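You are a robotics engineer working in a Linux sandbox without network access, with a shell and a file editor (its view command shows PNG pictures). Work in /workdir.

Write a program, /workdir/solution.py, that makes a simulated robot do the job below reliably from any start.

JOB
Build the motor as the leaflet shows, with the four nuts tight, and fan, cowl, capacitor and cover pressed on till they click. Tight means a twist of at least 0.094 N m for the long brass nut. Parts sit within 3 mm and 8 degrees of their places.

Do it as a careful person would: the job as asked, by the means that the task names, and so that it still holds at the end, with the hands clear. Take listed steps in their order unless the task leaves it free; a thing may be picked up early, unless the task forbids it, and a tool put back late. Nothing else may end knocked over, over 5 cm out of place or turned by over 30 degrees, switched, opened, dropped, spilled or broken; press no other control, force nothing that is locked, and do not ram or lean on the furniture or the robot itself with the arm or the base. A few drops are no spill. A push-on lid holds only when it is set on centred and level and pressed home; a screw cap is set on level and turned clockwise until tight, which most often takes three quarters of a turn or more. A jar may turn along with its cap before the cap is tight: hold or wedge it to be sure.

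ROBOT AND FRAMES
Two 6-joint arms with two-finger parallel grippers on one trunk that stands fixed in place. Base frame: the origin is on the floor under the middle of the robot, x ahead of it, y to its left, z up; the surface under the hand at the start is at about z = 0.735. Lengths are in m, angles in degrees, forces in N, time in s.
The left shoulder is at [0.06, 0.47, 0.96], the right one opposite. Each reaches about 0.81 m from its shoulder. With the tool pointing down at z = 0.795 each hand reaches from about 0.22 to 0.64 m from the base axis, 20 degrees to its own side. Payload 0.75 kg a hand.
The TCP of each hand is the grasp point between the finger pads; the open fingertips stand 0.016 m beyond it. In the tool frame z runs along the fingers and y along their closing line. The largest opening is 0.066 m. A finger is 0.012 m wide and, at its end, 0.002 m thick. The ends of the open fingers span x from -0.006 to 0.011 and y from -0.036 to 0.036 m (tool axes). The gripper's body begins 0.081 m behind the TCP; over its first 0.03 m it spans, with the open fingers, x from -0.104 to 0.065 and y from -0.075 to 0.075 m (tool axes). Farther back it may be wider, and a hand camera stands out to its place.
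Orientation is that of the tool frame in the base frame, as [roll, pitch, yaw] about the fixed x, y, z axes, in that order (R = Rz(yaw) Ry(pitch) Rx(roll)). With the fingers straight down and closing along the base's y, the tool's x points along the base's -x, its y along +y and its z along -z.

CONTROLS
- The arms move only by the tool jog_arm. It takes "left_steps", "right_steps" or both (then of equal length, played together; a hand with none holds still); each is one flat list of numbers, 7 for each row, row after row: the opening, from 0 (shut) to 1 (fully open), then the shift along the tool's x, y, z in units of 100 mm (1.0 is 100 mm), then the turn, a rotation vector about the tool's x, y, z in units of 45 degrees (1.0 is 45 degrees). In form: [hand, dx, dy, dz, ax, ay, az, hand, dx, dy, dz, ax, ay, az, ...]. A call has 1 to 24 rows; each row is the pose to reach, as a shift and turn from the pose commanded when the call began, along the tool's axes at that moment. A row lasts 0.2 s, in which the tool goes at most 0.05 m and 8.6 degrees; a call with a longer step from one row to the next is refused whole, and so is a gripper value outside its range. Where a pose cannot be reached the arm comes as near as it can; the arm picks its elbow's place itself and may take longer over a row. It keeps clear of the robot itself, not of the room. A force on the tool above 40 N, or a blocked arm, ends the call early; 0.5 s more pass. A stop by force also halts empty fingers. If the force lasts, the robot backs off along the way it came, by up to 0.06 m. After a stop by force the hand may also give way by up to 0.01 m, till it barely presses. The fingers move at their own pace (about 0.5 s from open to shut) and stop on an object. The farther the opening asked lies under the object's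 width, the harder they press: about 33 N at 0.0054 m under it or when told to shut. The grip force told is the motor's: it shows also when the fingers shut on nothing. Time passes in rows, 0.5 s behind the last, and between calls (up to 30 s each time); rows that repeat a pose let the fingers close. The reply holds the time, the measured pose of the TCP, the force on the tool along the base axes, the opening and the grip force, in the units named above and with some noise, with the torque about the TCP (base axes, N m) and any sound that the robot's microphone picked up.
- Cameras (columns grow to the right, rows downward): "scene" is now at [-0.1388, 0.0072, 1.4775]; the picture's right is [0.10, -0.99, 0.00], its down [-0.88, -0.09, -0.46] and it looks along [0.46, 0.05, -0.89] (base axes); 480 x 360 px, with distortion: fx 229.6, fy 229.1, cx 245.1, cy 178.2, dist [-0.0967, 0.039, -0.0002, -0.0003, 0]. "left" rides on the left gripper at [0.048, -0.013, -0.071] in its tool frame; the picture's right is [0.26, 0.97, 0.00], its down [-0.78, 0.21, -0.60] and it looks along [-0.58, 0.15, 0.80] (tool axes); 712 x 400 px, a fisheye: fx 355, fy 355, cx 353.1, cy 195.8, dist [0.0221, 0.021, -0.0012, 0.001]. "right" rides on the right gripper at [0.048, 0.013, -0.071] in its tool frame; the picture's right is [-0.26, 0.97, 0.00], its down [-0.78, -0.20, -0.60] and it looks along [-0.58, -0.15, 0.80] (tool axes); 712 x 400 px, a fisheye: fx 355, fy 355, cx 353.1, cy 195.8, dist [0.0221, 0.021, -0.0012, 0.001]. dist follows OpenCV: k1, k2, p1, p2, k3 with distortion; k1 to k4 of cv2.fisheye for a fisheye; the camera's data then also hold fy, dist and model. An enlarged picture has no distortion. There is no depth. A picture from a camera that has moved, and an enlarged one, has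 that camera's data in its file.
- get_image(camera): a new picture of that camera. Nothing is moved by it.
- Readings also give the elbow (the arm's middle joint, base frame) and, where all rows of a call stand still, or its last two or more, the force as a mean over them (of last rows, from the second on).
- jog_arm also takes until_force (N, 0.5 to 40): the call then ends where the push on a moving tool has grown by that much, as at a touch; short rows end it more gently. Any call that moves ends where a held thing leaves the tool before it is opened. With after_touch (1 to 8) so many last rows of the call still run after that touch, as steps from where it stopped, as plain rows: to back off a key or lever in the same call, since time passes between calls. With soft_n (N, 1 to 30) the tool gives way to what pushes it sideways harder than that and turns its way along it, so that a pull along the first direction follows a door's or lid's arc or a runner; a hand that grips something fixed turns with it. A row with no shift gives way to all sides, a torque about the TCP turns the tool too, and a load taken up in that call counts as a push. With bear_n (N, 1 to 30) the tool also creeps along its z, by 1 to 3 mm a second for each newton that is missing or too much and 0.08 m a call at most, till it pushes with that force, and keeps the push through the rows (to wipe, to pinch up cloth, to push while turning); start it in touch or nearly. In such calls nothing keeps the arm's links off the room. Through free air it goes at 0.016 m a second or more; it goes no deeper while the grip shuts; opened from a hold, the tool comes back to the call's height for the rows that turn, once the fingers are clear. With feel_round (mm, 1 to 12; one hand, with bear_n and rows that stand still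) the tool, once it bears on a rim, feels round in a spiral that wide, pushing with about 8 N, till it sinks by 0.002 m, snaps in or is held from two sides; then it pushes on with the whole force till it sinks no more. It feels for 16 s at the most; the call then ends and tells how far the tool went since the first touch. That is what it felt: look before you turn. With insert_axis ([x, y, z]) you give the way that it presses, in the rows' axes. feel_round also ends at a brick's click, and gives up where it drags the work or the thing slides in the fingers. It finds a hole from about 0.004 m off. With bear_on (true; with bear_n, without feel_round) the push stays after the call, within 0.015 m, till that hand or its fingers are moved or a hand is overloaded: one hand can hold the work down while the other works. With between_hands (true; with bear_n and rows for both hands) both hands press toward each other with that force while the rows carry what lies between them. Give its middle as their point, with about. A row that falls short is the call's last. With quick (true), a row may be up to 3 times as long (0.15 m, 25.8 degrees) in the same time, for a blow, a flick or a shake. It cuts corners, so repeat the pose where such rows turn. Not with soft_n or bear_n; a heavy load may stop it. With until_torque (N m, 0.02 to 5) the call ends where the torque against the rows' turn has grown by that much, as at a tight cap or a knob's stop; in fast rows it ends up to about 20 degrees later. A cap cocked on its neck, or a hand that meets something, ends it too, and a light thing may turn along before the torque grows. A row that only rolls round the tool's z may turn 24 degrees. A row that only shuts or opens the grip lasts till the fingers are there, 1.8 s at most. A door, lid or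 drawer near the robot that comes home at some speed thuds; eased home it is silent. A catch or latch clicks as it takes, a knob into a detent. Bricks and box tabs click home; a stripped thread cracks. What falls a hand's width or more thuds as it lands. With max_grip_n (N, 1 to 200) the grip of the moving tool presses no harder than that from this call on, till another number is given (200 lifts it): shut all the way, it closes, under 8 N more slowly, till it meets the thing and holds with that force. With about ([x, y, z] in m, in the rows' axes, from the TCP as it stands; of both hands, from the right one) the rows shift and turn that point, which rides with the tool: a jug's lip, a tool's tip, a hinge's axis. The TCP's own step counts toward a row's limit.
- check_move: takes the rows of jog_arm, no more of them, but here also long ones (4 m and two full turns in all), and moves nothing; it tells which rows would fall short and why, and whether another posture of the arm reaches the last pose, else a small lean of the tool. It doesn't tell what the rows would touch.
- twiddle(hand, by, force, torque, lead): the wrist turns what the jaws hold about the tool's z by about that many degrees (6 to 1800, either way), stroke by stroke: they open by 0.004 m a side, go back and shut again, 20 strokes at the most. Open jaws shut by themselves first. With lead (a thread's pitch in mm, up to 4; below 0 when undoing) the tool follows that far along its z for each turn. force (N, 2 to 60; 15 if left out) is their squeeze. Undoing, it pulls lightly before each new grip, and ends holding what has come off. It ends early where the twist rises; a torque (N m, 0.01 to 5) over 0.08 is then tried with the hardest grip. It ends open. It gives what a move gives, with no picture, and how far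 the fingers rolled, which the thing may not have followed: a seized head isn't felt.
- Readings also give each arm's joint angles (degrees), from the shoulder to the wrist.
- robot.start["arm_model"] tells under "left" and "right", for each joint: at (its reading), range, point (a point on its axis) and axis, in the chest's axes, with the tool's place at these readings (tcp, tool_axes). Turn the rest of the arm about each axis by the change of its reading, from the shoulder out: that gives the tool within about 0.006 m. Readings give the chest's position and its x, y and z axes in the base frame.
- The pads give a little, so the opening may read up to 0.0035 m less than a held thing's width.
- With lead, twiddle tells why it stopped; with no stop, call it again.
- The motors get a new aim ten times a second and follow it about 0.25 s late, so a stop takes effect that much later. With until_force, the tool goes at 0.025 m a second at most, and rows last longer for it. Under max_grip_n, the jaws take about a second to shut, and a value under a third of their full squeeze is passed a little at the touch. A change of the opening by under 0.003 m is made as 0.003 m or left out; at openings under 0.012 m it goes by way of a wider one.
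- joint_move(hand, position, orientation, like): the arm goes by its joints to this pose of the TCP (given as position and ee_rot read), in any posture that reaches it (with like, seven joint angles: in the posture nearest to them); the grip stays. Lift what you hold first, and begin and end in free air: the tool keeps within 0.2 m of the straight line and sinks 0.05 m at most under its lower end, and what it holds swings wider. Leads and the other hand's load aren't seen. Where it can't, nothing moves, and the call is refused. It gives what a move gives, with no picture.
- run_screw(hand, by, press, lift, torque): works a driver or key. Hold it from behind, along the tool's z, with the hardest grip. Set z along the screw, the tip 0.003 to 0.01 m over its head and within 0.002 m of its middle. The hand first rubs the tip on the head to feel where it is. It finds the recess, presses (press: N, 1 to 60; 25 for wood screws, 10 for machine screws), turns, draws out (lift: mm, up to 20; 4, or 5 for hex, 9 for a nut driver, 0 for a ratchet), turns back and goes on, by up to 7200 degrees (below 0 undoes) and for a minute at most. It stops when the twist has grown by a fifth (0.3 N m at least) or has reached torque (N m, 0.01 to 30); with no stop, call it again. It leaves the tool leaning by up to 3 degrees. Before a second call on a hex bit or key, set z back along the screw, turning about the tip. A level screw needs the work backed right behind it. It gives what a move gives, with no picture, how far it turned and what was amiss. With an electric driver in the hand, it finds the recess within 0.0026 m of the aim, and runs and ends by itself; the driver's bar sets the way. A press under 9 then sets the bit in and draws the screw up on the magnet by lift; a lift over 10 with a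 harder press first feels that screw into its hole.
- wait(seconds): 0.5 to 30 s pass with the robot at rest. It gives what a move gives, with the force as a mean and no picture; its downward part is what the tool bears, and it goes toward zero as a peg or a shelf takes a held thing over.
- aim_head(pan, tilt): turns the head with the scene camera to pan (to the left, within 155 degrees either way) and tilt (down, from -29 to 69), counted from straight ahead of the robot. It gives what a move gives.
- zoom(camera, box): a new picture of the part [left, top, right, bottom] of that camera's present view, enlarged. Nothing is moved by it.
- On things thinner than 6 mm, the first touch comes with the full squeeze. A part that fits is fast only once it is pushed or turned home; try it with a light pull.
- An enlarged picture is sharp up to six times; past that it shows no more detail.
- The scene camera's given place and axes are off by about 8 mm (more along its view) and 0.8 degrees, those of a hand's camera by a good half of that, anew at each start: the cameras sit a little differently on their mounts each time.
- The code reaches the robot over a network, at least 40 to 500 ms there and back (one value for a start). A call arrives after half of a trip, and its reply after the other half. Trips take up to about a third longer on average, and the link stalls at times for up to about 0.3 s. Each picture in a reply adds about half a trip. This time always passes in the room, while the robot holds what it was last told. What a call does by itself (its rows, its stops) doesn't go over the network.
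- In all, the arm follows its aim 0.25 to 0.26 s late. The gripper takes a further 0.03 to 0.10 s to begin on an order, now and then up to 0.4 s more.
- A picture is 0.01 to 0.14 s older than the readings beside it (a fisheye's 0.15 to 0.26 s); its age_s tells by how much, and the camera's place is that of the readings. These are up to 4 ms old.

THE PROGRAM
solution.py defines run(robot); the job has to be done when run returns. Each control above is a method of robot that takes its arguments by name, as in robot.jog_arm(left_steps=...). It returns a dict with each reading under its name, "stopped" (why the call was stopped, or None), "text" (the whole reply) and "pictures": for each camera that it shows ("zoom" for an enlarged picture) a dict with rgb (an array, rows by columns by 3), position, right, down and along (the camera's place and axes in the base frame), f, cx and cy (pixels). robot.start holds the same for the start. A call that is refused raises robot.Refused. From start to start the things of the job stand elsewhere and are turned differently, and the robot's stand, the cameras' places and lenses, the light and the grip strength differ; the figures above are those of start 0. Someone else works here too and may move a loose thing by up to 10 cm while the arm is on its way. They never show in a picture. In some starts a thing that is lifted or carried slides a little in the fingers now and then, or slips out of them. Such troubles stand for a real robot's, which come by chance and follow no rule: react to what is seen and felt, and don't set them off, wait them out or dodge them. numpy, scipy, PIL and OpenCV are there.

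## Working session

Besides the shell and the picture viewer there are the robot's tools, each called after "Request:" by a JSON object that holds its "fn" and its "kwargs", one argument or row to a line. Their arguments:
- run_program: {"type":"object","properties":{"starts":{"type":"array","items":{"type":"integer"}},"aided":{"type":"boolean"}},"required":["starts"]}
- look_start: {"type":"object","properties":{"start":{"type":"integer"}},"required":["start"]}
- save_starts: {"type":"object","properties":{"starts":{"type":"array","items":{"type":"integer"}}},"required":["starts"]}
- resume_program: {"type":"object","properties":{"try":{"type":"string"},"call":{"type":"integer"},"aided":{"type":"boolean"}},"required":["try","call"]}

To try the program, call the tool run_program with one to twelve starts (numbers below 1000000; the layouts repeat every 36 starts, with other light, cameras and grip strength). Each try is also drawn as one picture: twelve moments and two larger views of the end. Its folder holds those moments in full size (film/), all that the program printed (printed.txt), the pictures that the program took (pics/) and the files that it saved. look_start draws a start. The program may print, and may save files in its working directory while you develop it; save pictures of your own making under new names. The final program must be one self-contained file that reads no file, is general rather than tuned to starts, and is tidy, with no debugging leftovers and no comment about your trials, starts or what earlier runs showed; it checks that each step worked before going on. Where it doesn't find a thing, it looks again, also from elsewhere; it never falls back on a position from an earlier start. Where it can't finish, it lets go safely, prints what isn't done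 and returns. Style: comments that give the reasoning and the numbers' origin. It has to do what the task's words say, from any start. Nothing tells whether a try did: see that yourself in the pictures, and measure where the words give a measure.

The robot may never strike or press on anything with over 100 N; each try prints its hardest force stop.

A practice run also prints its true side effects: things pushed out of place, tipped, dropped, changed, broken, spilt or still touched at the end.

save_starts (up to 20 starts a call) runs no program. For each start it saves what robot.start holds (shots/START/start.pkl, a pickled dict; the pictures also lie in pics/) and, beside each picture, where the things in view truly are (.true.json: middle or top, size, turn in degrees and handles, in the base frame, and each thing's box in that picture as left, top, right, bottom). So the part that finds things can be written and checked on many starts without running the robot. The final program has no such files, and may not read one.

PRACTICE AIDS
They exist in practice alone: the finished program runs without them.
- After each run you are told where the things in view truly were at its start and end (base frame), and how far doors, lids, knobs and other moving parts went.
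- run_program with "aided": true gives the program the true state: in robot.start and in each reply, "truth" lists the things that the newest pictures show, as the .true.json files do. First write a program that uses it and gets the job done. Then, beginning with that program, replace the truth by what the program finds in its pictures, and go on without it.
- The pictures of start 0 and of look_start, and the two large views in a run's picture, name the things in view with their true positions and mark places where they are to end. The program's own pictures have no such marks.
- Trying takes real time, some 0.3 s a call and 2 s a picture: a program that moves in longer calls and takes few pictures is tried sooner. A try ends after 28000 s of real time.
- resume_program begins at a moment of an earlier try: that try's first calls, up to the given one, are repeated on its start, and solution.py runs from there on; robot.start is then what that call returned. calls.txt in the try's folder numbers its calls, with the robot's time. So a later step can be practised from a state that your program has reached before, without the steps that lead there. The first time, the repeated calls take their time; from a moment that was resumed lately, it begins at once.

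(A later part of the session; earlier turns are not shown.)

```bash
cd /workdir && cat src/m8_look.py src/m7_setup.py
```

```text
# ---------------------------------------------------------------- moving and looking about the bench

FINE = np.array([2, 1.5, 1, 0.7, 0.5, 0.4]) * MM  # how far edges are sought, round by round
WIDE = np.r_[4 * MM, 3 * MM, FINE]
AREA = Kind("patch of the bench", Shape().ring(30, 0).ring(60, 0).ring(90, 0), None, 140, 0, 0, [])


def departure(kind, A, B):
    """How far apart a part's axis lies in two poses."""
    ends = np.outer([0, max(kind.height, kind.radius)], UP)
    return np.linalg.norm(apply(A, ends) - apply(B, ends), axis=1).max()


class Workshop:
    """Both arms and all cameras at the bench."""

    def __init__(self, robot):
        self.link = Link(robot)
        self.arms = [Arm(self.link, side) for side in ("left", "right")]
        for arm in self.arms:
            arm.jump(rest_joints(arm.side))
        self.head = Head(self.link)
        for arm in self.arms:
            calibrate(arm, self.head.stand)
        left, right = (apply(arm.geometry.foot, SHOULDER[arm.side]) for arm in self.arms)
        R = rot_z(np.arctan2(right[0] - left[0], left[1] - right[1]))
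        self.bench = Bench(pose((left + right - R @ (SHOULDER["left"] + SHOULDER["right"])) / 2, R))
        self.sought = [Part(kind, pose(np.array(at) * MM)) for kind, at in NESTS]  # parts that may be at these places
        self.doubted = set()  # kinds of part that were not where the head camera saw them
        self.looked_from = {}  # for patches of the bench, the eye's place at the last search there
        self.eyes = []  # the arms whose cameras have the work in view

    def other(self, arm):
        return self.arms[1] if arm is self.arms[0] else self.arms[0]

    def by_reach(self, point):
        return sorted(self.arms, key=lambda arm: np.linalg.norm(apply(arm.geometry.foot, SHOULDER[arm.side]) - point))

    @staticmethod
    def bulk(arm):
        """Points on a hand and its load, in the tool frame."""
        return np.vstack([hand_points(arm.width)] + ([apply(arm.held, arm.load.kind.hull)] if arm.load else []))

    def withdraw(self, arm, points):
        """Draw a hand out of a tight spot, slowly and straight: upward, or else along its fingers."""
        start, options = arm.tool, []

        def room(shift):
            return self.bench.room(apply(shifted(start, shift), points), [arm.load])

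        if room(0) > 7 * MM:
            return
        for way in (UP, unit(UP - start[:3, 2]), -start[:3, 2]):
            rooms = [room(10 * MM * way)]
            while rooms[-1] < 12 * MM and len(rooms) < 15:
                rooms.append(room(10 * MM * (len(rooms) + 1) * way))
            options.append((min(rooms), 10 * MM * len(rooms) * way))
            if min(rooms) > min(room(0), 2 * MM) - 1 * MM:
                break
        arm.glide(shifted(start, max(options, key=lambda option: option[0])[1]), 8 * MM)

    def shape_hand(self, arm, width):
        """Open or shut an empty hand, once there is room for that."""
        if abs(arm.opening * arm.JAWS - width) > 1 * MM:
            self.withdraw(arm, np.vstack([hand_points(w) for w in np.linspace(arm.width, width, 4)]))
            arm.set_jaws(width)

    def move(self, arm, q):
        self.eyes = [eye for eye in self.eyes if eye is not arm]
        self.withdraw(arm, self.bulk(arm))
        vias = route(self.bench, arm, q, self.bulk(arm), [arm.load])
        for via in vias:
            arm.swing(via, hold=2 * (via is vias[-1]))
        if arm.load:
            arm.load.pose = arm.tool @ arm.held

    def park(self, arm):
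        rest = rest_joints(arm.side)
        if np.abs(arm.q - rest).max() > 6 * DEG:
            self.move(arm, rest)
        if not arm.in_step:
            arm.jump(rest)
        if not arm.load:
            self.shape_hand(arm, arm.JAWS)

    def meets_other(self, arm, q):
        """Would the arm pass close by the other one on its way to the joint angles q?"""
        there = arm_points(self.other(arm))
        return min(apart(arm_points(arm, a), there) for a in np.linspace(arm.q, q, 8)[1:]) < 45 * MM

    def view(self, arm, at, size):
        view, other = arm.look(at, size), self.other(arm)
        view.blockers.append((hand_solids(other.width), other.tool))
        return view

    def survey(self):
        """Find the loose parts anew: with the head camera, then whatever that misses with the hands' cameras."""
        bench = self.bench
        for arm in self.arms:
            self.park(arm)
        placed = [part for part in bench.parts if part.fitted or any(part is arm.load for arm in self.arms)]
        believed = [part for part in bench.parts if part not in placed] + self.sought
        bench.parts = list(placed)
        hints = Search(bench, self.head.views()).run(believed, 0.45)
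        doubtful = [part for part in bench.parts if part not in placed and part.kind in self.doubted]
        bench.parts = [part for part in bench.parts if part not in doubtful]
        areas = [Part(AREA, pose(np.array([x, y, 0]) * MM)) for y in (330, 110, -110, -330) for x in (-100, 80)]
        lost = [part.middle for part in believed if bench.missing(part.kind) and part not in bench.parts]
        areas.sort(key=lambda area: min([np.linalg.norm(area.middle - middle) for middle in lost], default=0))
        targets = doubtful + hints + areas
        try:
            while targets and any(map(bench.missing, KIT)):
                bench.ceiling = max(kind.height for kind in KIT if bench.missing(kind))
                target = targets.pop(0)
                if target.kind is AREA:
                    targets[:0] = self.search_at(target)[:2]
                elif bench.missing(target.kind) and all(np.linalg.norm(target.middle - part.middle) > 8 * MM for part in bench.parts):
                    self.search_at(target)
        finally:
            bench.ceiling = TABLE
            self.sought = [part for part in believed if bench.missing(part.kind) and part not in bench.parts]
        print("survey: missing", [kind.name for kind in KIT if bench.missing(kind)], [(p.kind.name[:5], (p.pose[:3, 3] / MM).round().astype(int).tolist(), round(tilt_of(p.pose) / DEG)) for p in bench.loose()])  # DEV

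    def search_at(self, target):
        """Look for missing parts about a target, from another side than the last time; returns the doubtful finds."""
        patch = (target.kind, *np.round(target.middle[:2] / 0.05))
        for arm in self.by_reach(target.middle):
            q = None if arm.load else viewpoint(self.bench, arm, target, beside=self.looked_from.get(patch))
            if q is not None:
                self.park(self.other(arm))
                self.shape_hand(arm, arm.JAWS)
                self.move(arm, q)
                view = self.view(arm, target.middle, max(0.14, 2 * target.kind.size + 0.06))
                self.looked_from[patch] = view.camera[:3, 3]
                self.link.robot.note("view", camera=view.camera, tool=view.tool, width=arm.width, kind=target.kind.name, T=target.pose)  # DEV
                print("  search", target.kind.name, target.middle / MM)  # DEV
                return Search(self.bench, [view]).run([] if target.kind is AREA else [target], 0.4)
        return []

    def locate(self, arm, part):
        """Measure a loose part's pose from close by."""
        kind, before = part.kind, part.pose
        view = self.view(arm, part.middle, 2 * kind.size + 0.05)
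        view.blockers += self.bench.solids([part]) + [(TRAY_SHAPE, np.eye(4))]
        self.link.robot.note("view", camera=view.camera, tool=view.tool, width=arm.width, kind=kind.name, T=before)  # DEV

        def best_of(guesses, handicap):
            fitted = [refine(view, kind, T, WIDE[1:]) for T in slide(view, kind, guesses, 14 * MM, 0.7 * MM)[:4]]
            return max([(agree - handicap, T) for T, agree in fitted], key=lambda found: found[0], default=(0, before))

        found = [best_of([before @ pose(R=rot_z(a)) for a in ([0] if lies(before) else turns(kind, 2 * MM))], 0)]
        if found[0][0] < 0.72:  # it may rest in another way than was thought, or be propped on something
            pixel = view.project(part.middle)
            found += [best_of(resting_poses(kind, view, pixel, 14 * MM, lying), 0.08) for lying in {False, kind.lies}]
            T, agree = fit([(view, kind.shape)], found[0][1], doubt_for(kind, before, spread(4, 3, 8, 8)), WIDE)
            found.append((agree - 0.12, T))
        agree, T = max(found, key=lambda option: option[0])
        print("   locate", [round(a, 2) for a, _ in found], d6(difference(T, before)), "at", T[:3, 3] / MM, "tilt %.1f" % (tilt_of(T) / DEG))  # DEV
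        self.link.robot.note("measure", cameras=[view.camera], kind=kind.name, T=T, agree=agree)  # DEV
        if agree < 0.42:
            self.doubted.add(kind)
            raise Trouble(f"the {kind.name} is not where it was")
        part.pose = T

    def find_motor(self, view, doubt, reaches, but=()):
        """Where a view shows the motor against where it is thought to be, and the share of its edges that agree."""
        hands = view.blockers
        view.blockers = hands + [(part.kind.shape, part.pose) for part in self.bench.parts if not part.fitted or part in but]
        found = fit([(view, self.bench.motor(but))], np.eye(4), doubt, reaches)
        view.blockers = hands
        return found

    def track_motor(self, arm):
        view = self.view(arm, apply(self.bench.base, 60 * MM * UP), 0.22)
        X, agree = self.find_motor(view, spread(3, 0.3, 0.1, 2), WIDE)
        print("   track %.2f" % agree, d6(difference(X, np.eye(4))), "base", self.bench.base[:2, 3] / MM)  # DEV
        if agree > 0.55 and (np.linalg.norm(X[:2, 3]) > 0.8 * MM or abs(yaw_of(X)) > 0.5 * DEG):
            self.bench.shift_motor(pose(X[:3, 3] * [1, 1, 0], rot_z(yaw_of(X))))

    def watch(self, arm, part, poses):
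        """Bring the free hand's camera to see a part from another side than the arm's own, clear of the arm at these poses."""
        other = self.other(arm)
        busy = np.vstack([arm_points(arm)] + [arm_points(arm, arm.geometry.joints(T)) for T in poses])
        q = viewpoint(self.bench, other, part, [(hand_solids(arm.width), poses[0])], busy, (poses[0] @ arm.eye)[:3, 3])
        if q is None or self.meets_other(other, q):
            self.park(other)
        if q is not None and np.abs(q - other.q).max() > 4 * DEG:
            self.shape_hand(other, other.JAWS)
            self.move(other, q)
        self.eyes = [arm] if q is None else [arm, other]

    def gather_round(self, part):
        """Bring the cameras of both empty hands to a part on the motor."""
        for arm in self.by_reach(part.middle):
            q = viewpoint(self.bench, arm, part)
            if q is not None:
                self.park(self.other(arm))
                self.move(arm, q)
                self.track_motor(arm)
                return self.watch(arm, part, [arm.tool])
        raise Trouble(f"no hand can look at the {part.kind.name}")

    def views_of(self, part, eyes, at_motor=True):
        """Enlarged pictures of a part. At the motor, each camera's pose is corrected by what it shows of that."""
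        views = [self.view(eye, part.middle, 2 * max(part.kind.size + 12 * MM, 32 * MM)) for eye in eyes]
        for view, eye in zip(views, eyes):
            self.link.robot.note("view", camera=view.camera, tool=view.tool, width=eye.width, kind=part.kind.name, T=part.pose)  # DEV
            if at_motor:
                X, agree = self.find_motor(view, spread(0.6, 0.6, 0.12, 0.12), FINE[1:], [part])
                crept, better = self.find_motor(view, spread(2.5, 0.6, 0.12, 1), WIDE, [part])
                print("    align %.2f %.2f" % (agree, better), (apply(X, part.middle) - part.middle) / MM, (apply(crept, part.middle) - part.middle) / MM)  # DEV
                if max(agree, better - 0.06) > 0.5:
                    view.camera = inverse(crept if better - 0.06 > agree else X) @ view.camera
            view.blockers += self.bench.solids([part])
        return views

    def measure(self, part, views, doubt, guesses):
        """The pose that fits views best, of those near the guesses, and the share of the part's edges that agree.

        Parallel edges can mimic each other, so the pose that was expected gets the benefit of a small doubt.
        """
        kind, items = part.kind, [(view, part.kind.shape) for view in views]
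        fits = [fit(items, T, doubt_for(kind, T, doubt), FINE) for T in guesses]
        T, agree = max(fits, key=lambda found: found[1] - min(0.06, 20 * departure(kind, found[0], part.pose)))
        print("   measure %.2f" % agree, d6(difference(T, part.pose)), "at", apply(inverse(self.bench.base), T[:3, 3]) / MM, "tilt %.1f" % (tilt_of(T) / DEG))  # DEV
        self.link.robot.note("measure", cameras=[v.camera for v in views], kind=kind.name, T=T, agree=agree)  # DEV
        return T, agree
# ---------------------------------------------------------------- setting up

TRAY_HEIGHT = 0.735 - TABLE  # in the robot's frame, on a table as high as the robot's description says


class Head:
    """The head camera. It finds the motor base, and so its own place in the bench frame."""

    def __init__(self, link):
        self.link = link
        for pan, tilt, x, y in ((0, 52, 0.47, 0), (15, 50, 0.45, 0.2), (-15, 50, 0.45, -0.2), (0, 42, 0.6, 0)):
            link.call("aim_head", pan=pan, tilt=tilt)
            link.call("wait", seconds=0.5)
            self.lens, self.to_bench = View(link.picture("scene")), np.eye(4)
            if self.find_motor(np.array([x, y, TRAY_HEIGHT])):
                return
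        raise Trouble("the motor base is not in sight")

    def zoom(self, at, half):
        """An enlarged picture about a point, of `half` pixels of the plain picture to each side."""
        self.lens.camera = self.to_bench @ self.lens.given
        middle = np.clip(self.lens.project(at)[0], half, np.array(self.lens.rgb.shape[1::-1]) - half)
        view = View(self.link.picture("scene", [*(middle - half), *(middle + half)]))
        view.camera = self.to_bench @ view.given
        return view

    def views(self):
        """The tray and the table round it, in eight pictures that are enlarged as far as they stay sharp."""
        return [self.zoom(np.array([x, y, 10]) * MM, 40) for x in (-100, 110) for y in (-360, -120, 120, 360)]

    def find_motor(self, near):
        view = self.zoom(near, 62)
        guesses = [pose(near + [x, y, 0], rot_z(turn * DEG)) for x in (-0.07, 0.07) for y in (-0.12, 0, 0.12) for turn in (-4, 0, 4)]
        T, _ = seek(view, BASE, guesses, 0.1, 2 * MM)
        T, _ = fit([(view, BASE)], T, spread(10, 3, 0.5, 3), np.array([4, 3, 2, 1.5, 1]) * MM)
        self.to_bench = inverse(T)
        # The tray is nine times as wide as the base, so it fixes the camera's errors much better.
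        kit = Shape().add(BASE, np.eye(4)).add(TRAY_SHAPE, np.eye(4))
        for kind, at in NESTS:
            kit.add(kind.shape, pose(np.array(at) * MM))
        X, agree = fit([(view, kit) for view in self.views()], np.eye(4), spread(20, 20, 1.5, 2),
                       np.array([12, 8, 6, 4, 3, 2, 1.5, 1, 0.8]) * MM)
        print("head %.2f" % agree)  # DEV
        self.to_bench = inverse(T @ X)
        return agree > 0.55

    @property
    def stand(self):
        """The robot's base frame in the bench frame, to about 25 mm. Any tilt of the tray is the camera's own."""
        T, eye = inverse(self.to_bench), self.lens.given[:3, 3]
        level = rot(np.cross(T[:3, 2], UP))
        return inverse(pose(eye + level @ (T[:3, 3] - eye), rot_z(yaw_of(level @ T[:3, :3]))))


def fix_on_base(arm, view, doubt):
    """Improve the arm's geometry from a view of the motor base, which may lie `doubt` metres beside where it should."""
    sight = unit(-view.camera[:3, 3])
    guesses = [pose(sight * depth * doubt, rot(sight * roll * doubt))
               for depth in (-0.3, 0, 0.3) for roll in np.linspace(-4, 4, 3 + 2 * int(doubt / (10 * MM)))]
    T, _ = seek(view, BASE, guesses, doubt, 2 * MM, level=False)
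    T, agree = fit([(view, BASE)], T, np.repeat([30 * MM, 5 * DEG], 3), np.array([6, 5, 4, 3, 2, 1.5, 1, 0.7, 0.5]) * MM)
    print("cal", arm.side, round(agree, 2), d6(difference(T, np.eye(4))))  # DEV
    if agree > 0.68:
        arm.geometry.add_fix(view.q, inverse(T) @ view.tool)


def calibrate(arm, stand):
    """Measure how the camera sits on the hand; then look at the motor base from postures that differ in every joint."""
    rest = rest_joints(arm.side)
    if not arm.find_fingers():
        arm.swing(rest + [0, 0, 0, 0, -25 * DEG, 0], hold=2)  # before another background
        if not arm.find_fingers():
            raise Trouble(f"the {arm.side} hand's camera does not make out the fingers")
    arm.geometry = Geometry(arm.side, stand)
    toward, fixes = azimuth(arm, np.zeros(3)), arm.geometry.fixes
    for turn, lean, sight in ((0, 15, 38), (0, 38, 52), (-45, 25, 42), (45, 25, 42), (20, 0, 45), (-20, 8, 22),
                              (30, 40, 52), (-30, 40, 52), (0, 0, 30), (0, 25, 45), (-15, 15, 35)):
        R = tool_axes(toward + turn * DEG, lean * DEG)
        # The fingertips stay 45 mm above the rods, and more while it is not known where they are. The camera sees
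        # the flange at `sight` degrees from straight down.
        tip = (ROD_TOP + (45 if fixes else 70)) * MM * UP
        eye = tip + R @ (arm.eye[:3, 3] - FINGERTIP)
        back = rot_z(toward + turn * DEG) @ [-(eye[2] - FLANGE_TOP * MM) * np.tan(sight * DEG), 0, 0]
        T = pose(tip - R @ FINGERTIP + back - eye * [1, 1, 0], R)
        options = [arm.geometry.joints(shifted(T, rot_z(toward) @ [-nearer * MM, 0, 0])) for nearer in range(0, 90, 10)]
        options = [q for q in options if within_limits(q)]
        if options and len(fixes) < 6:
            arm.swing(options[0], hold=2)
            fix_on_base(arm, arm.look(50 * MM * UP, 0.25 if fixes else 0.32), (55, 20, 15, 10)[min(len(fixes), 3)] * MM)
    arm.swing(rest)
    if len(fixes) < 4:
        raise Trouble(f"the {arm.side} hand's camera does not make out the motor base")
```

```bash
cd /workdir && cat src/m4_arm.py src/m1_geom.py
```

```text
# ---------------------------------------------------------------- the arms
# All poses from here on are in the bench frame: origin on the motor's axis at the tray's top, axes
# along the motor base's edges.

class Trouble(Exception):
    """A step did not go as planned."""


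class Link:
    """The robot, with its latest readings."""

    def __init__(self, robot):
        self.robot, self.readings = robot, robot.start
        self.clicked = False  # a push fit has been heard to go home, and not to come apart since

    def call(self, control, **arguments):
        try:
            reply = getattr(self.robot, control)(**arguments)
        except self.robot.Refused as refusal:
            raise Trouble(f"{control} was refused: {refusal}") from refusal
        if "left_position" in reply:
            self.readings = reply
        heard = reply.get("heard", "")
        self.clicked = "pop" not in heard and (self.clicked or "snap" in heard or "click" in heard)
        odd = {k: v for k, v in reply.items() if k not in self.robot.start and k != "truth" and not any(w in k for w in ("allow a turn", "it has an f", "mean force", "taken"))}  # DEV
        if odd: print("   !", control, odd)  # DEV
        return reply

    def picture(self, camera, box=None):
        if box is None:
            return self.call("get_image", camera=camera)["pictures"][camera]
        return self.call("zoom", camera=camera, box=[int(round(x)) for x in box])["pictures"]["zoom"]


class Geometry:
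    """Where a hand truly is for given joint readings.

    The readings are off by a constant for each joint; besides, the arm's foot and the fingers sit a
    little beside their nominal places. These 18 numbers are fitted to views of the motor base.
    """

    SPREAD = np.r_[[3 * DEG] * 6, [15 * MM] * 3, 0.6 * DEG, 0.6 * DEG, 2 * DEG, [1 * MM] * 3, [0.4 * DEG] * 3]

    def __init__(self, side, stand):
        self.side, self.stand, self.fixes = side, stand, []
        self._set(np.zeros(18))

    def _set(self, numbers):
        self.numbers, shoulder = numbers, pose(SHOULDER[self.side])
        self.foot = self.stand @ nudged(shoulder, numbers[6:12]) @ inverse(shoulder)
        self.tip = nudged(np.eye(4), numbers[12:])

    def tool(self, q):
        return self.foot @ forward(self.side, q + self.numbers[:6]) @ self.tip

    def joints(self, T):
        q = joints_for(self.side, inverse(self.foot) @ T @ inverse(self.tip))
        return None if q is None else q - self.numbers[:6]

    def add_fix(self, q, T):
        """Refit with one more observation: the tool was at T when the joints read q."""
        self.fixes.append((q, T))
        weight = np.ones(len(self.fixes))

        def misses(numbers):
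            self._set(numbers)
            # A fix is good to about 0.2 mm and 0.06 degrees.
            return np.array([difference(self.tool(a), b) for a, b in self.fixes]) / np.repeat([0.2 * MM, 0.06 * DEG], 3)

        numbers = self.numbers
        for round_ in range(4):
            now = misses(numbers)
            if round_ > 1 and len(self.fixes) > 3:
                weight = 1 / (1 + (now ** 2).mean(1) / 4)
            J = np.stack([(misses(numbers + d) - now) / 1e-6 for d in 1e-6 * np.eye(18)], -1) * weight[:, None, None]
            J, now = J.reshape(-1, 18), (now * weight[:, None]).ravel()
            numbers = numbers - np.linalg.solve(J.T @ J + np.diag(self.SPREAD ** -2), J.T @ now + numbers / self.SPREAD ** 2)
        self._set(numbers)


class Arm:
    """One arm, moved in terms of its joints, because that is where its friction acts."""

    # A joint stays put until its command is this far ahead (half the dead band, measured by reversing it).
    PLAY = np.array([0.30, 0.72, 0.42, 0.08, 0.09, 0.22]) * DEG
    STIFFNESS = np.array([43, 140, 170, 60, 70, 10])  # N m per radian
    FIRMNESS = np.array([43, 270, 230, 90, 100, 13])
    RANGE = np.array([[-174, -103, 14, -174, 0, -174], [174, 69.9, 177, 174, 125, 174]]) * DEG
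    JAWS = 0.066

    def __init__(self, link, side):
        self.link, self.side, self.geometry = link, side, None
        self.aim, self.way, self.opening = self.q, np.zeros(6), 1.0
        self.in_step = False  # whether `aim` is exactly what the robot was last told
        self.offset = np.zeros(3)  # what the last fine approach had to add to its command
        self.lens = View(link.robot.start["pictures"][side])
        self.given_eye = inverse(self.read) @ self.lens.given
        self.eye = self.given_eye  # the camera's true pose in the tool frame
        self.load, self.plan = None, None  # the part in the fingers, and what is to be done with it
        self.held, self.gripped = None, 0.0  # its pose in the tool frame, and the jaws' width on it

    def reading(self, name):
        return self.link.readings[f"{self.side}_{name}"]

    @property
    def read(self):
        return pose(self.reading("position"), Rotation.from_euler("xyz", self.reading("ee_rot"), degrees=True).as_matrix())

    @property
    def q(self):
        return joints_for(self.side, self.read)

    @property
    def tool(self):
        return self.geometry.tool(self.q)

    @property
    def width(self):
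        return self.reading("gripper_width")

    @property
    def borne(self):
        """The upward force on the tool."""
        return self.reading("contact_force")[2]

    def sag(self, q, weight=None):
        """The middle of each joint's dead band: how far gravity pulls it from its command (fitted to readings)."""
        weight = (self.load.kind.weight if self.load else 0) if weight is None else weight
        upper, fore = np.sin(q[1] + CRANK), np.sin(q[1] + q[2])
        J, R = jacobian(self.side, q), forward(self.side, q)[:3, :3]
        hand, housing = (-np.cross(J[3:].T, R[:, k])[:, 2] for k in (2, 0))
        own = (np.array([0, 0.97 * upper + 0.52 * fore, 0.62 * fore, 0, 0, 0])
               + hand * [0, 0.07, 0.13, 0.31, 0.35, 0] + housing * [0, 0, 0, -0.12, 0, 0.53])
        return own * DEG - weight * J[2] / self.STIFFNESS

    def jump(self, q):
        """Go to joint angles by the robot's own move, after which the command is known exactly."""
        T = forward(self.side, q)
        self.link.call("joint_move", hand=self.side, position=T[:3, 3].tolist(), like=list(self.reading("joint angles")),
                       orientation=Rotation.from_matrix(T[:3, :3]).as_euler("xyz", degrees=True).tolist())
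        self.aim, self.in_step = q, True

    def drive(self, aims, openings=None, **options):
        """Command the joints through `aims`, a row or more each."""
        path, jaws = [self.aim], [self.opening]
        for aim, opening in zip(np.clip(aims, *self.RANGE), openings or [self.opening] * len(aims)):
            step = difference(forward(self.side, aim), forward(self.side, path[-1]))
            parts = 1 + int(max(np.linalg.norm(step[:3]) / 0.046, np.linalg.norm(step[3:]) / (8.4 * DEG)))
            path += list(np.linspace(path[-1], aim, parts + 1)[1:])
            jaws += [opening] * parts
        while len(path) > 1:
            back = inverse(forward(self.side, path[0]))
            steps = [difference(back @ forward(self.side, aim), np.eye(4)) for aim in path[1:25]]
            rows = [float(x) for opening, step in zip(jaws[1:], steps) for x in (opening, *step[:3] / 0.1, *step[3:] / (45 * DEG))]
            reply = self.link.call("jog_arm", **{self.side + "_steps": rows}, **options)
            stop = reply["stopped"]
            if not stop and "out of reach" in reply["text"]:
                self.in_step = False
                stop = "out of reach" if np.abs(self.q - path[len(steps)]).max() > 4 * DEG else None
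            if stop:
                # The command is now the pose at the stop, from which the arm has sagged till friction held it.
                sag = self.sag(self.q)
                self.aim, self.way, self.in_step = self.q - sag + np.clip(sag, -self.PLAY, self.PLAY), np.zeros(6), False
                if "left the tool" not in stop:
                    raise Trouble(f"the {self.side} arm was stopped: {stop}")
                # This is also said of a part that only slid, or that settles after it was let go: the jaws will tell.
                row = min([int(number) for number in re.findall(r"row (\d+)", stop)] + [len(steps)])
                return self.drive(path[row:], jaws[row:], **options)
            path, jaws = path[len(steps):], jaws[len(steps):]
            self.aim, self.opening = path[0], jaws[0]
            if self.load and self.width < 0.6 * self.gripped - 0.4 * MM:
                self.lose_load()

    def lose_load(self):
        part, self.load = self.load, None
        part.pose = pose((self.tool @ self.held)[:3, 3] * [1, 1, 0])
        raise Trouble(f"the {part.kind.name} has slipped out of the fingers")

    def aims_for(self, path, before=None):
        """Commands that lead each joint by its play in the direction that it is to go."""
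        aims, before = [], self.q if before is None else before
        for q in path:
            self.way = np.where(np.abs(q - before) > 0.008 * DEG, np.sign(q - before), self.way)
            aims.append(q - self.sag(q) + self.PLAY * self.way)
            before = q
        return aims

    def follow(self, path, hold=0):
        """Move along a list of joint angles."""
        aims = self.aims_for(path)
        self.drive(aims + aims[-1:] * hold)

    def posture(self, T):
        """Joint angles for T; a pose just beyond the arm's reach is drawn in a little."""
        inward = unit(apply(self.geometry.foot, SHOULDER[self.side]) - apply(T, [0, 0, -WRIST_TO_TCP]))
        for nearer in np.arange(0, 13, 2) * MM:
            q = self.geometry.joints(shifted(T, nearer * inward))
            if q is not None and q[2] > 19 * DEG:
                return q
        raise Trouble(f"out of the {self.side} arm's reach")

    def swing(self, q, hold=0):
        """Go to joint angles `q`, slowly at both ends, so that the arm neither flings its load nor overshoots."""
        start = self.q
        poses = [forward(self.side, a) for a in np.linspace(start, q, 6)]
        steps = np.array([difference(a, b) for a, b in zip(poses[1:], poses)])
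        rows = 2 + int(1.3 * max(np.linalg.norm(steps[:, :3], axis=1).sum() / 0.046,
                                 np.linalg.norm(steps[:, 3:], axis=1).sum() / (8.2 * DEG)))
        self.follow([start + (q - start) * share for share in eased(rows)], hold)

    def glide(self, T, step=15 * MM, hold=0):
        """Go to T along a straight line, in rows of about `step` metres."""
        start = self.tool
        way = difference(T, start)
        rows = 1 + int(max(np.linalg.norm(way[:3]) / step, np.linalg.norm(way[3:]) / (5 * DEG)))
        self.follow([self.posture(blend(start, T, share)) for share in eased(rows)], hold)

    def run_along(self, T, way, stations):
        """Pass through T shifted by each of `stations` (mm) along `way`; the first is where the hand is meant to be now."""
        path = [self.posture(shifted(T, self.offset + station * MM * way)) for station in stations]
        # A joint that hardly moves gets little lead, or it would be pulled along.
        self.way = np.tanh((path[-1] - path[0]) / abs(stations[-1] - stations[0]) / (0.006 * DEG))
        self.drive([q - self.sag(q) + self.PLAY * self.way for q in path[1:]])

    def close_in(self, T, point, way=UP, within=0.6 * MM, depth_counts=0.0):
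        """Bring `point` (tool frame) to where it is with the tool at T, coming from the direction `way`.

        Small corrections from rest drown in the joints' friction. So the hand comes on a slight slant that keeps
        every big joint going one way, learns its offset on the first half, and starts over if it ends too far off.
        """
        target = apply(T, point)
        aside = np.cross(UP, unit((target - apply(self.geometry.foot, SHOULDER[self.side])) * [1, 1, 0]))
        across = unit(np.cross(aside, way))
        slants = [way + 0.11 * (aside * (1 if (apply(self.tool, point) - target) @ aside > 0 else -1) + k * across) for k in (0, 1, -1)]
        end, starts = self.posture(T), [self.posture(shifted(T, 12 * MM * slant)) for slant in slants]
        slant = slants[np.argmax([min(2 * abs(q - end)[1], abs(q - end)[2], 0.9 * DEG) for q in starts])]
        self.offset = np.zeros(3)
        for attempt in range(4):
            self.glide(shifted(T, self.offset + 26 * MM * slant), 10 * MM)
            self.run_along(T, slant, (26, 22.5, 19.5, 17, 15, 14))
            first = apply(self.tool, point) - target - 14 * MM * slant
            if attempt == 0:
                self.offset -= 0.6 * first
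            self.run_along(T, slant, (14, 11, 8.5, 6, 4, 2.3, 1, 0))
            miss = apply(self.tool, point) - target
            self.link.robot.note("close_in", first=first, miss=miss, axes=np.array([aside, across, way]), slant=slant, q=self.q, side=self.side, attempt=attempt, offset=self.offset.copy())  # DEV
            if miss @ way > 7 * MM:
                self.glide(shifted(T, 26 * MM * slant), 10 * MM)
                raise Trouble(f"something is in the {self.side} hand's way")
            if np.linalg.norm(miss - (1 - depth_counts) * (miss @ way) * way) < within * (1 + attempt / 3):
                return
            self.offset -= 0.5 * miss

    def bear(self, point, force):
        """Command the joints so far past their angles that `point` (tool frame) presses down with `force` newtons."""
        q = self.q
        J, lever = jacobian(self.side, q), forward(self.side, q)[:3, :3] @ point
        torque = -force * (J[2] + np.cross(J[3:].T, lever)[:, 2])
        self.way = np.clip(torque / self.FIRMNESS / self.PLAY, -1, 1)
        aim = q - self.sag(q, 0) + torque / self.FIRMNESS + self.PLAY * self.way
        self.drive(list(np.linspace(self.aim, aim, 4)[1:]) + [aim])

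    def set_jaws(self, width, **options):
        self.drive([self.aim], [float(np.clip(width / self.JAWS, 0, 1))], **options)

    def look(self, at=None, size=0.05):
        """A picture from the hand camera: all of it, or an enlarged square of `size` metres about a point."""
        box = None
        if at is not None:
            lens, (height, width) = self.lens, self.lens.rgb.shape[:2]
            lens.camera = self.tool @ self.eye
            half = float(np.clip(size * lens.pixels_per_metre(at) / 2, width / 12, height / 2 - 1))
            middle = np.clip(lens.project(at)[0], half, [width - half, height - half])
            box = [*(middle - half), *(middle + half)]
        view = View(self.link.picture(self.side, box))
        view.q = joints_for(self.side, view.given @ inverse(self.given_eye))
        view.tool = self.geometry.tool(view.q)
        view.camera = view.tool @ self.eye
        view.blockers = [(hand_solids(self.width), view.tool)]
        return view

    def find_fingers(self):
        """Measure how the camera sits on the hand, from the fingers' outlines at two openings; returns whether they showed."""
        self.link.call("wait", seconds=0.5)
        items = []
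        for width in (self.JAWS, 0.6 * self.JAWS):
            self.set_jaws(width)
            self.link.call("wait", seconds=0.5)
            view = View(self.link.picture(self.side, [180, 40, 530, 390]))
            view.camera = self.given_eye = inverse(self.read) @ view.given
            items.append((view, fingers(self.width)))
        self.set_jaws(self.JAWS)
        for view, _ in items:
            view.camera = self.given_eye
        guesses = [pose(self.given_eye[:3, 2] * depth * MM) for depth in range(-12, 13, 2)]
        T, _ = seek(*items[0], guesses, 12 * MM, 0.5 * MM, level=False)
        T, agree = fit(items, T, np.repeat([10 * MM, 0.4 * DEG], 3), np.array([2, 1.5, 1, 0.6, 0.4, 0.4]) * MM, np.eye(4))
        self.eye = inverse(T) @ self.given_eye
        return agree > 0.7


def eased(rows):
    """Shares of a way for each of so many rows: a slow start and a slow end."""
    t = np.arange(1, rows + 1) / rows
    return t - 0.3 * np.sin(2 * np.pi * t) / (2 * np.pi) - 0.25 * np.sin(4 * np.pi * t) / (4 * np.pi)
import copy
import itertools
import re

import cv2
import numpy as np
from scipy.spatial.transform import Rotation

MM = 0.001
DEG = np.pi / 180
UP = np.array([0.0, 0.0, 1.0])


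# ---------------------------------------------------------------- poses

def rot_x(a):
    c, s = np.cos(a), np.sin(a)
    return np.array([[1, 0, 0], [0, c, -s], [0, s, c]])


def rot_y(a):
    c, s = np.cos(a), np.sin(a)
    return np.array([[c, 0, s], [0, 1, 0], [-s, 0, c]])


def rot_z(a):
    c, s = np.cos(a), np.sin(a)
    return np.array([[c, -s, 0], [s, c, 0], [0, 0, 1]])


def rot(vector):
    return cv2.Rodrigues(np.asarray(vector, float))[0]


def rot_vector(R):
    return Rotation.from_matrix(R).as_rotvec()


def unit(v):
    v = np.asarray(v, float)
    return v / np.maximum(np.linalg.norm(v, axis=-1, keepdims=True), 1e-12)


def wrap(angle, period=2 * np.pi):
    return (angle + period / 2) % period - period / 2


def pose(p=(0, 0, 0), R=None):
    T = np.eye(4)
    T[:3, 3] = p
    if R is not None:
        T[:3, :3] = R
    return T


def inverse(T):
    return pose(-T[:3, :3].T @ T[:3, 3], T[:3, :3].T)


def apply(T, points):
    return np.asarray(points, float) @ T[:3, :3].T + T[:3, 3]


def shifted(T, by):
    return pose(T[:3, 3] + by, T[:3, :3])


def nudged(T, step):
    """T shifted by step[:3] and turned about its own origin by step[3:], both in the outer axes."""
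    return pose(T[:3, 3] + step[:3], rot(step[3:]) @ T[:3, :3])


def difference(A, B):
    """The step that nudges B into A."""
    return np.r_[A[:3, 3] - B[:3, 3], rot_vector(A[:3, :3] @ B[:3, :3].T)]


def blend(A, B, share):
    return nudged(A, share * difference(B, A))


def tilt_of(T):
    return np.arccos(np.clip(T[2, 2], -1, 1))


def yaw_of(T):
    return np.arctan2(T[1, 0] - T[0, 1], T[0, 0] + T[1, 1])


def tool_axes(heading, lean, over=False):
    """The tool leaning from straight down toward `heading`, its closing line level.

    With `over` it is rolled by half a turn, so that the hand camera looks from above.
    """
    return rot_z(heading) @ rot_y(np.pi - lean) @ rot_z(np.pi * over)


# ---------------------------------------------------------------- the arm's kinematics
# Lengths as robot.start["arm_model"] gives them. The upper arm has a sideways offset, hence CRANK.

UPPER_ARM, FOREARM, WRIST_TO_TCP, CRANK = 0.30585, 0.300, 0.1997, 11.227 * DEG
SHOULDER = {"left": np.array([0.06, 0.47, 0.96]), "right": np.array([0.06, -0.47, 0.96])}


def forward(side, q):
    upper, fore = q[1] + CRANK, q[1] + q[2]
    wrist = SHOULDER[side] + rot_z(q[0]) @ [UPPER_ARM * np.sin(upper) + FOREARM * np.sin(fore), 0,
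                                            UPPER_ARM * np.cos(upper) + FOREARM * np.cos(fore)]
    R = rot_z(q[0]) @ rot_y(fore) @ rot_z(q[3]) @ rot_y(q[4]) @ rot_z(q[5])
    return pose(wrist + WRIST_TO_TCP * R[:, 2], R)


def joints_for(side, T):
    """The elbow-up joint angles for a tool pose, or None where the arm is too short."""
    w = T[:3, 3] - WRIST_TO_TCP * T[:3, 2] - SHOULDER[side]
    c = (w @ w - UPPER_ARM ** 2 - FOREARM ** 2) / (2 * UPPER_ARM * FOREARM)
    if abs(c) >= 1:
        return None
    bend, waist = np.arccos(c), np.arctan2(w[1], w[0])
    upper = np.arctan2(np.hypot(w[0], w[1]), w[2]) - np.arctan2(FOREARM * np.sin(bend), UPPER_ARM + FOREARM * c)
    M = (rot_z(waist) @ rot_y(upper + bend)).T @ T[:3, :3]
    return np.array([waist, upper - CRANK, bend + CRANK, np.arctan2(M[1, 2], M[0, 2]),
                     np.arccos(np.clip(M[2, 2], -1, 1)), np.arctan2(M[2, 1], -M[2, 0])])


def jacobian(side, q):
    T = forward(side, q)
    return np.column_stack([difference(forward(side, q + d), T) / 1e-5 for d in 1e-5 * np.eye(6)])
```

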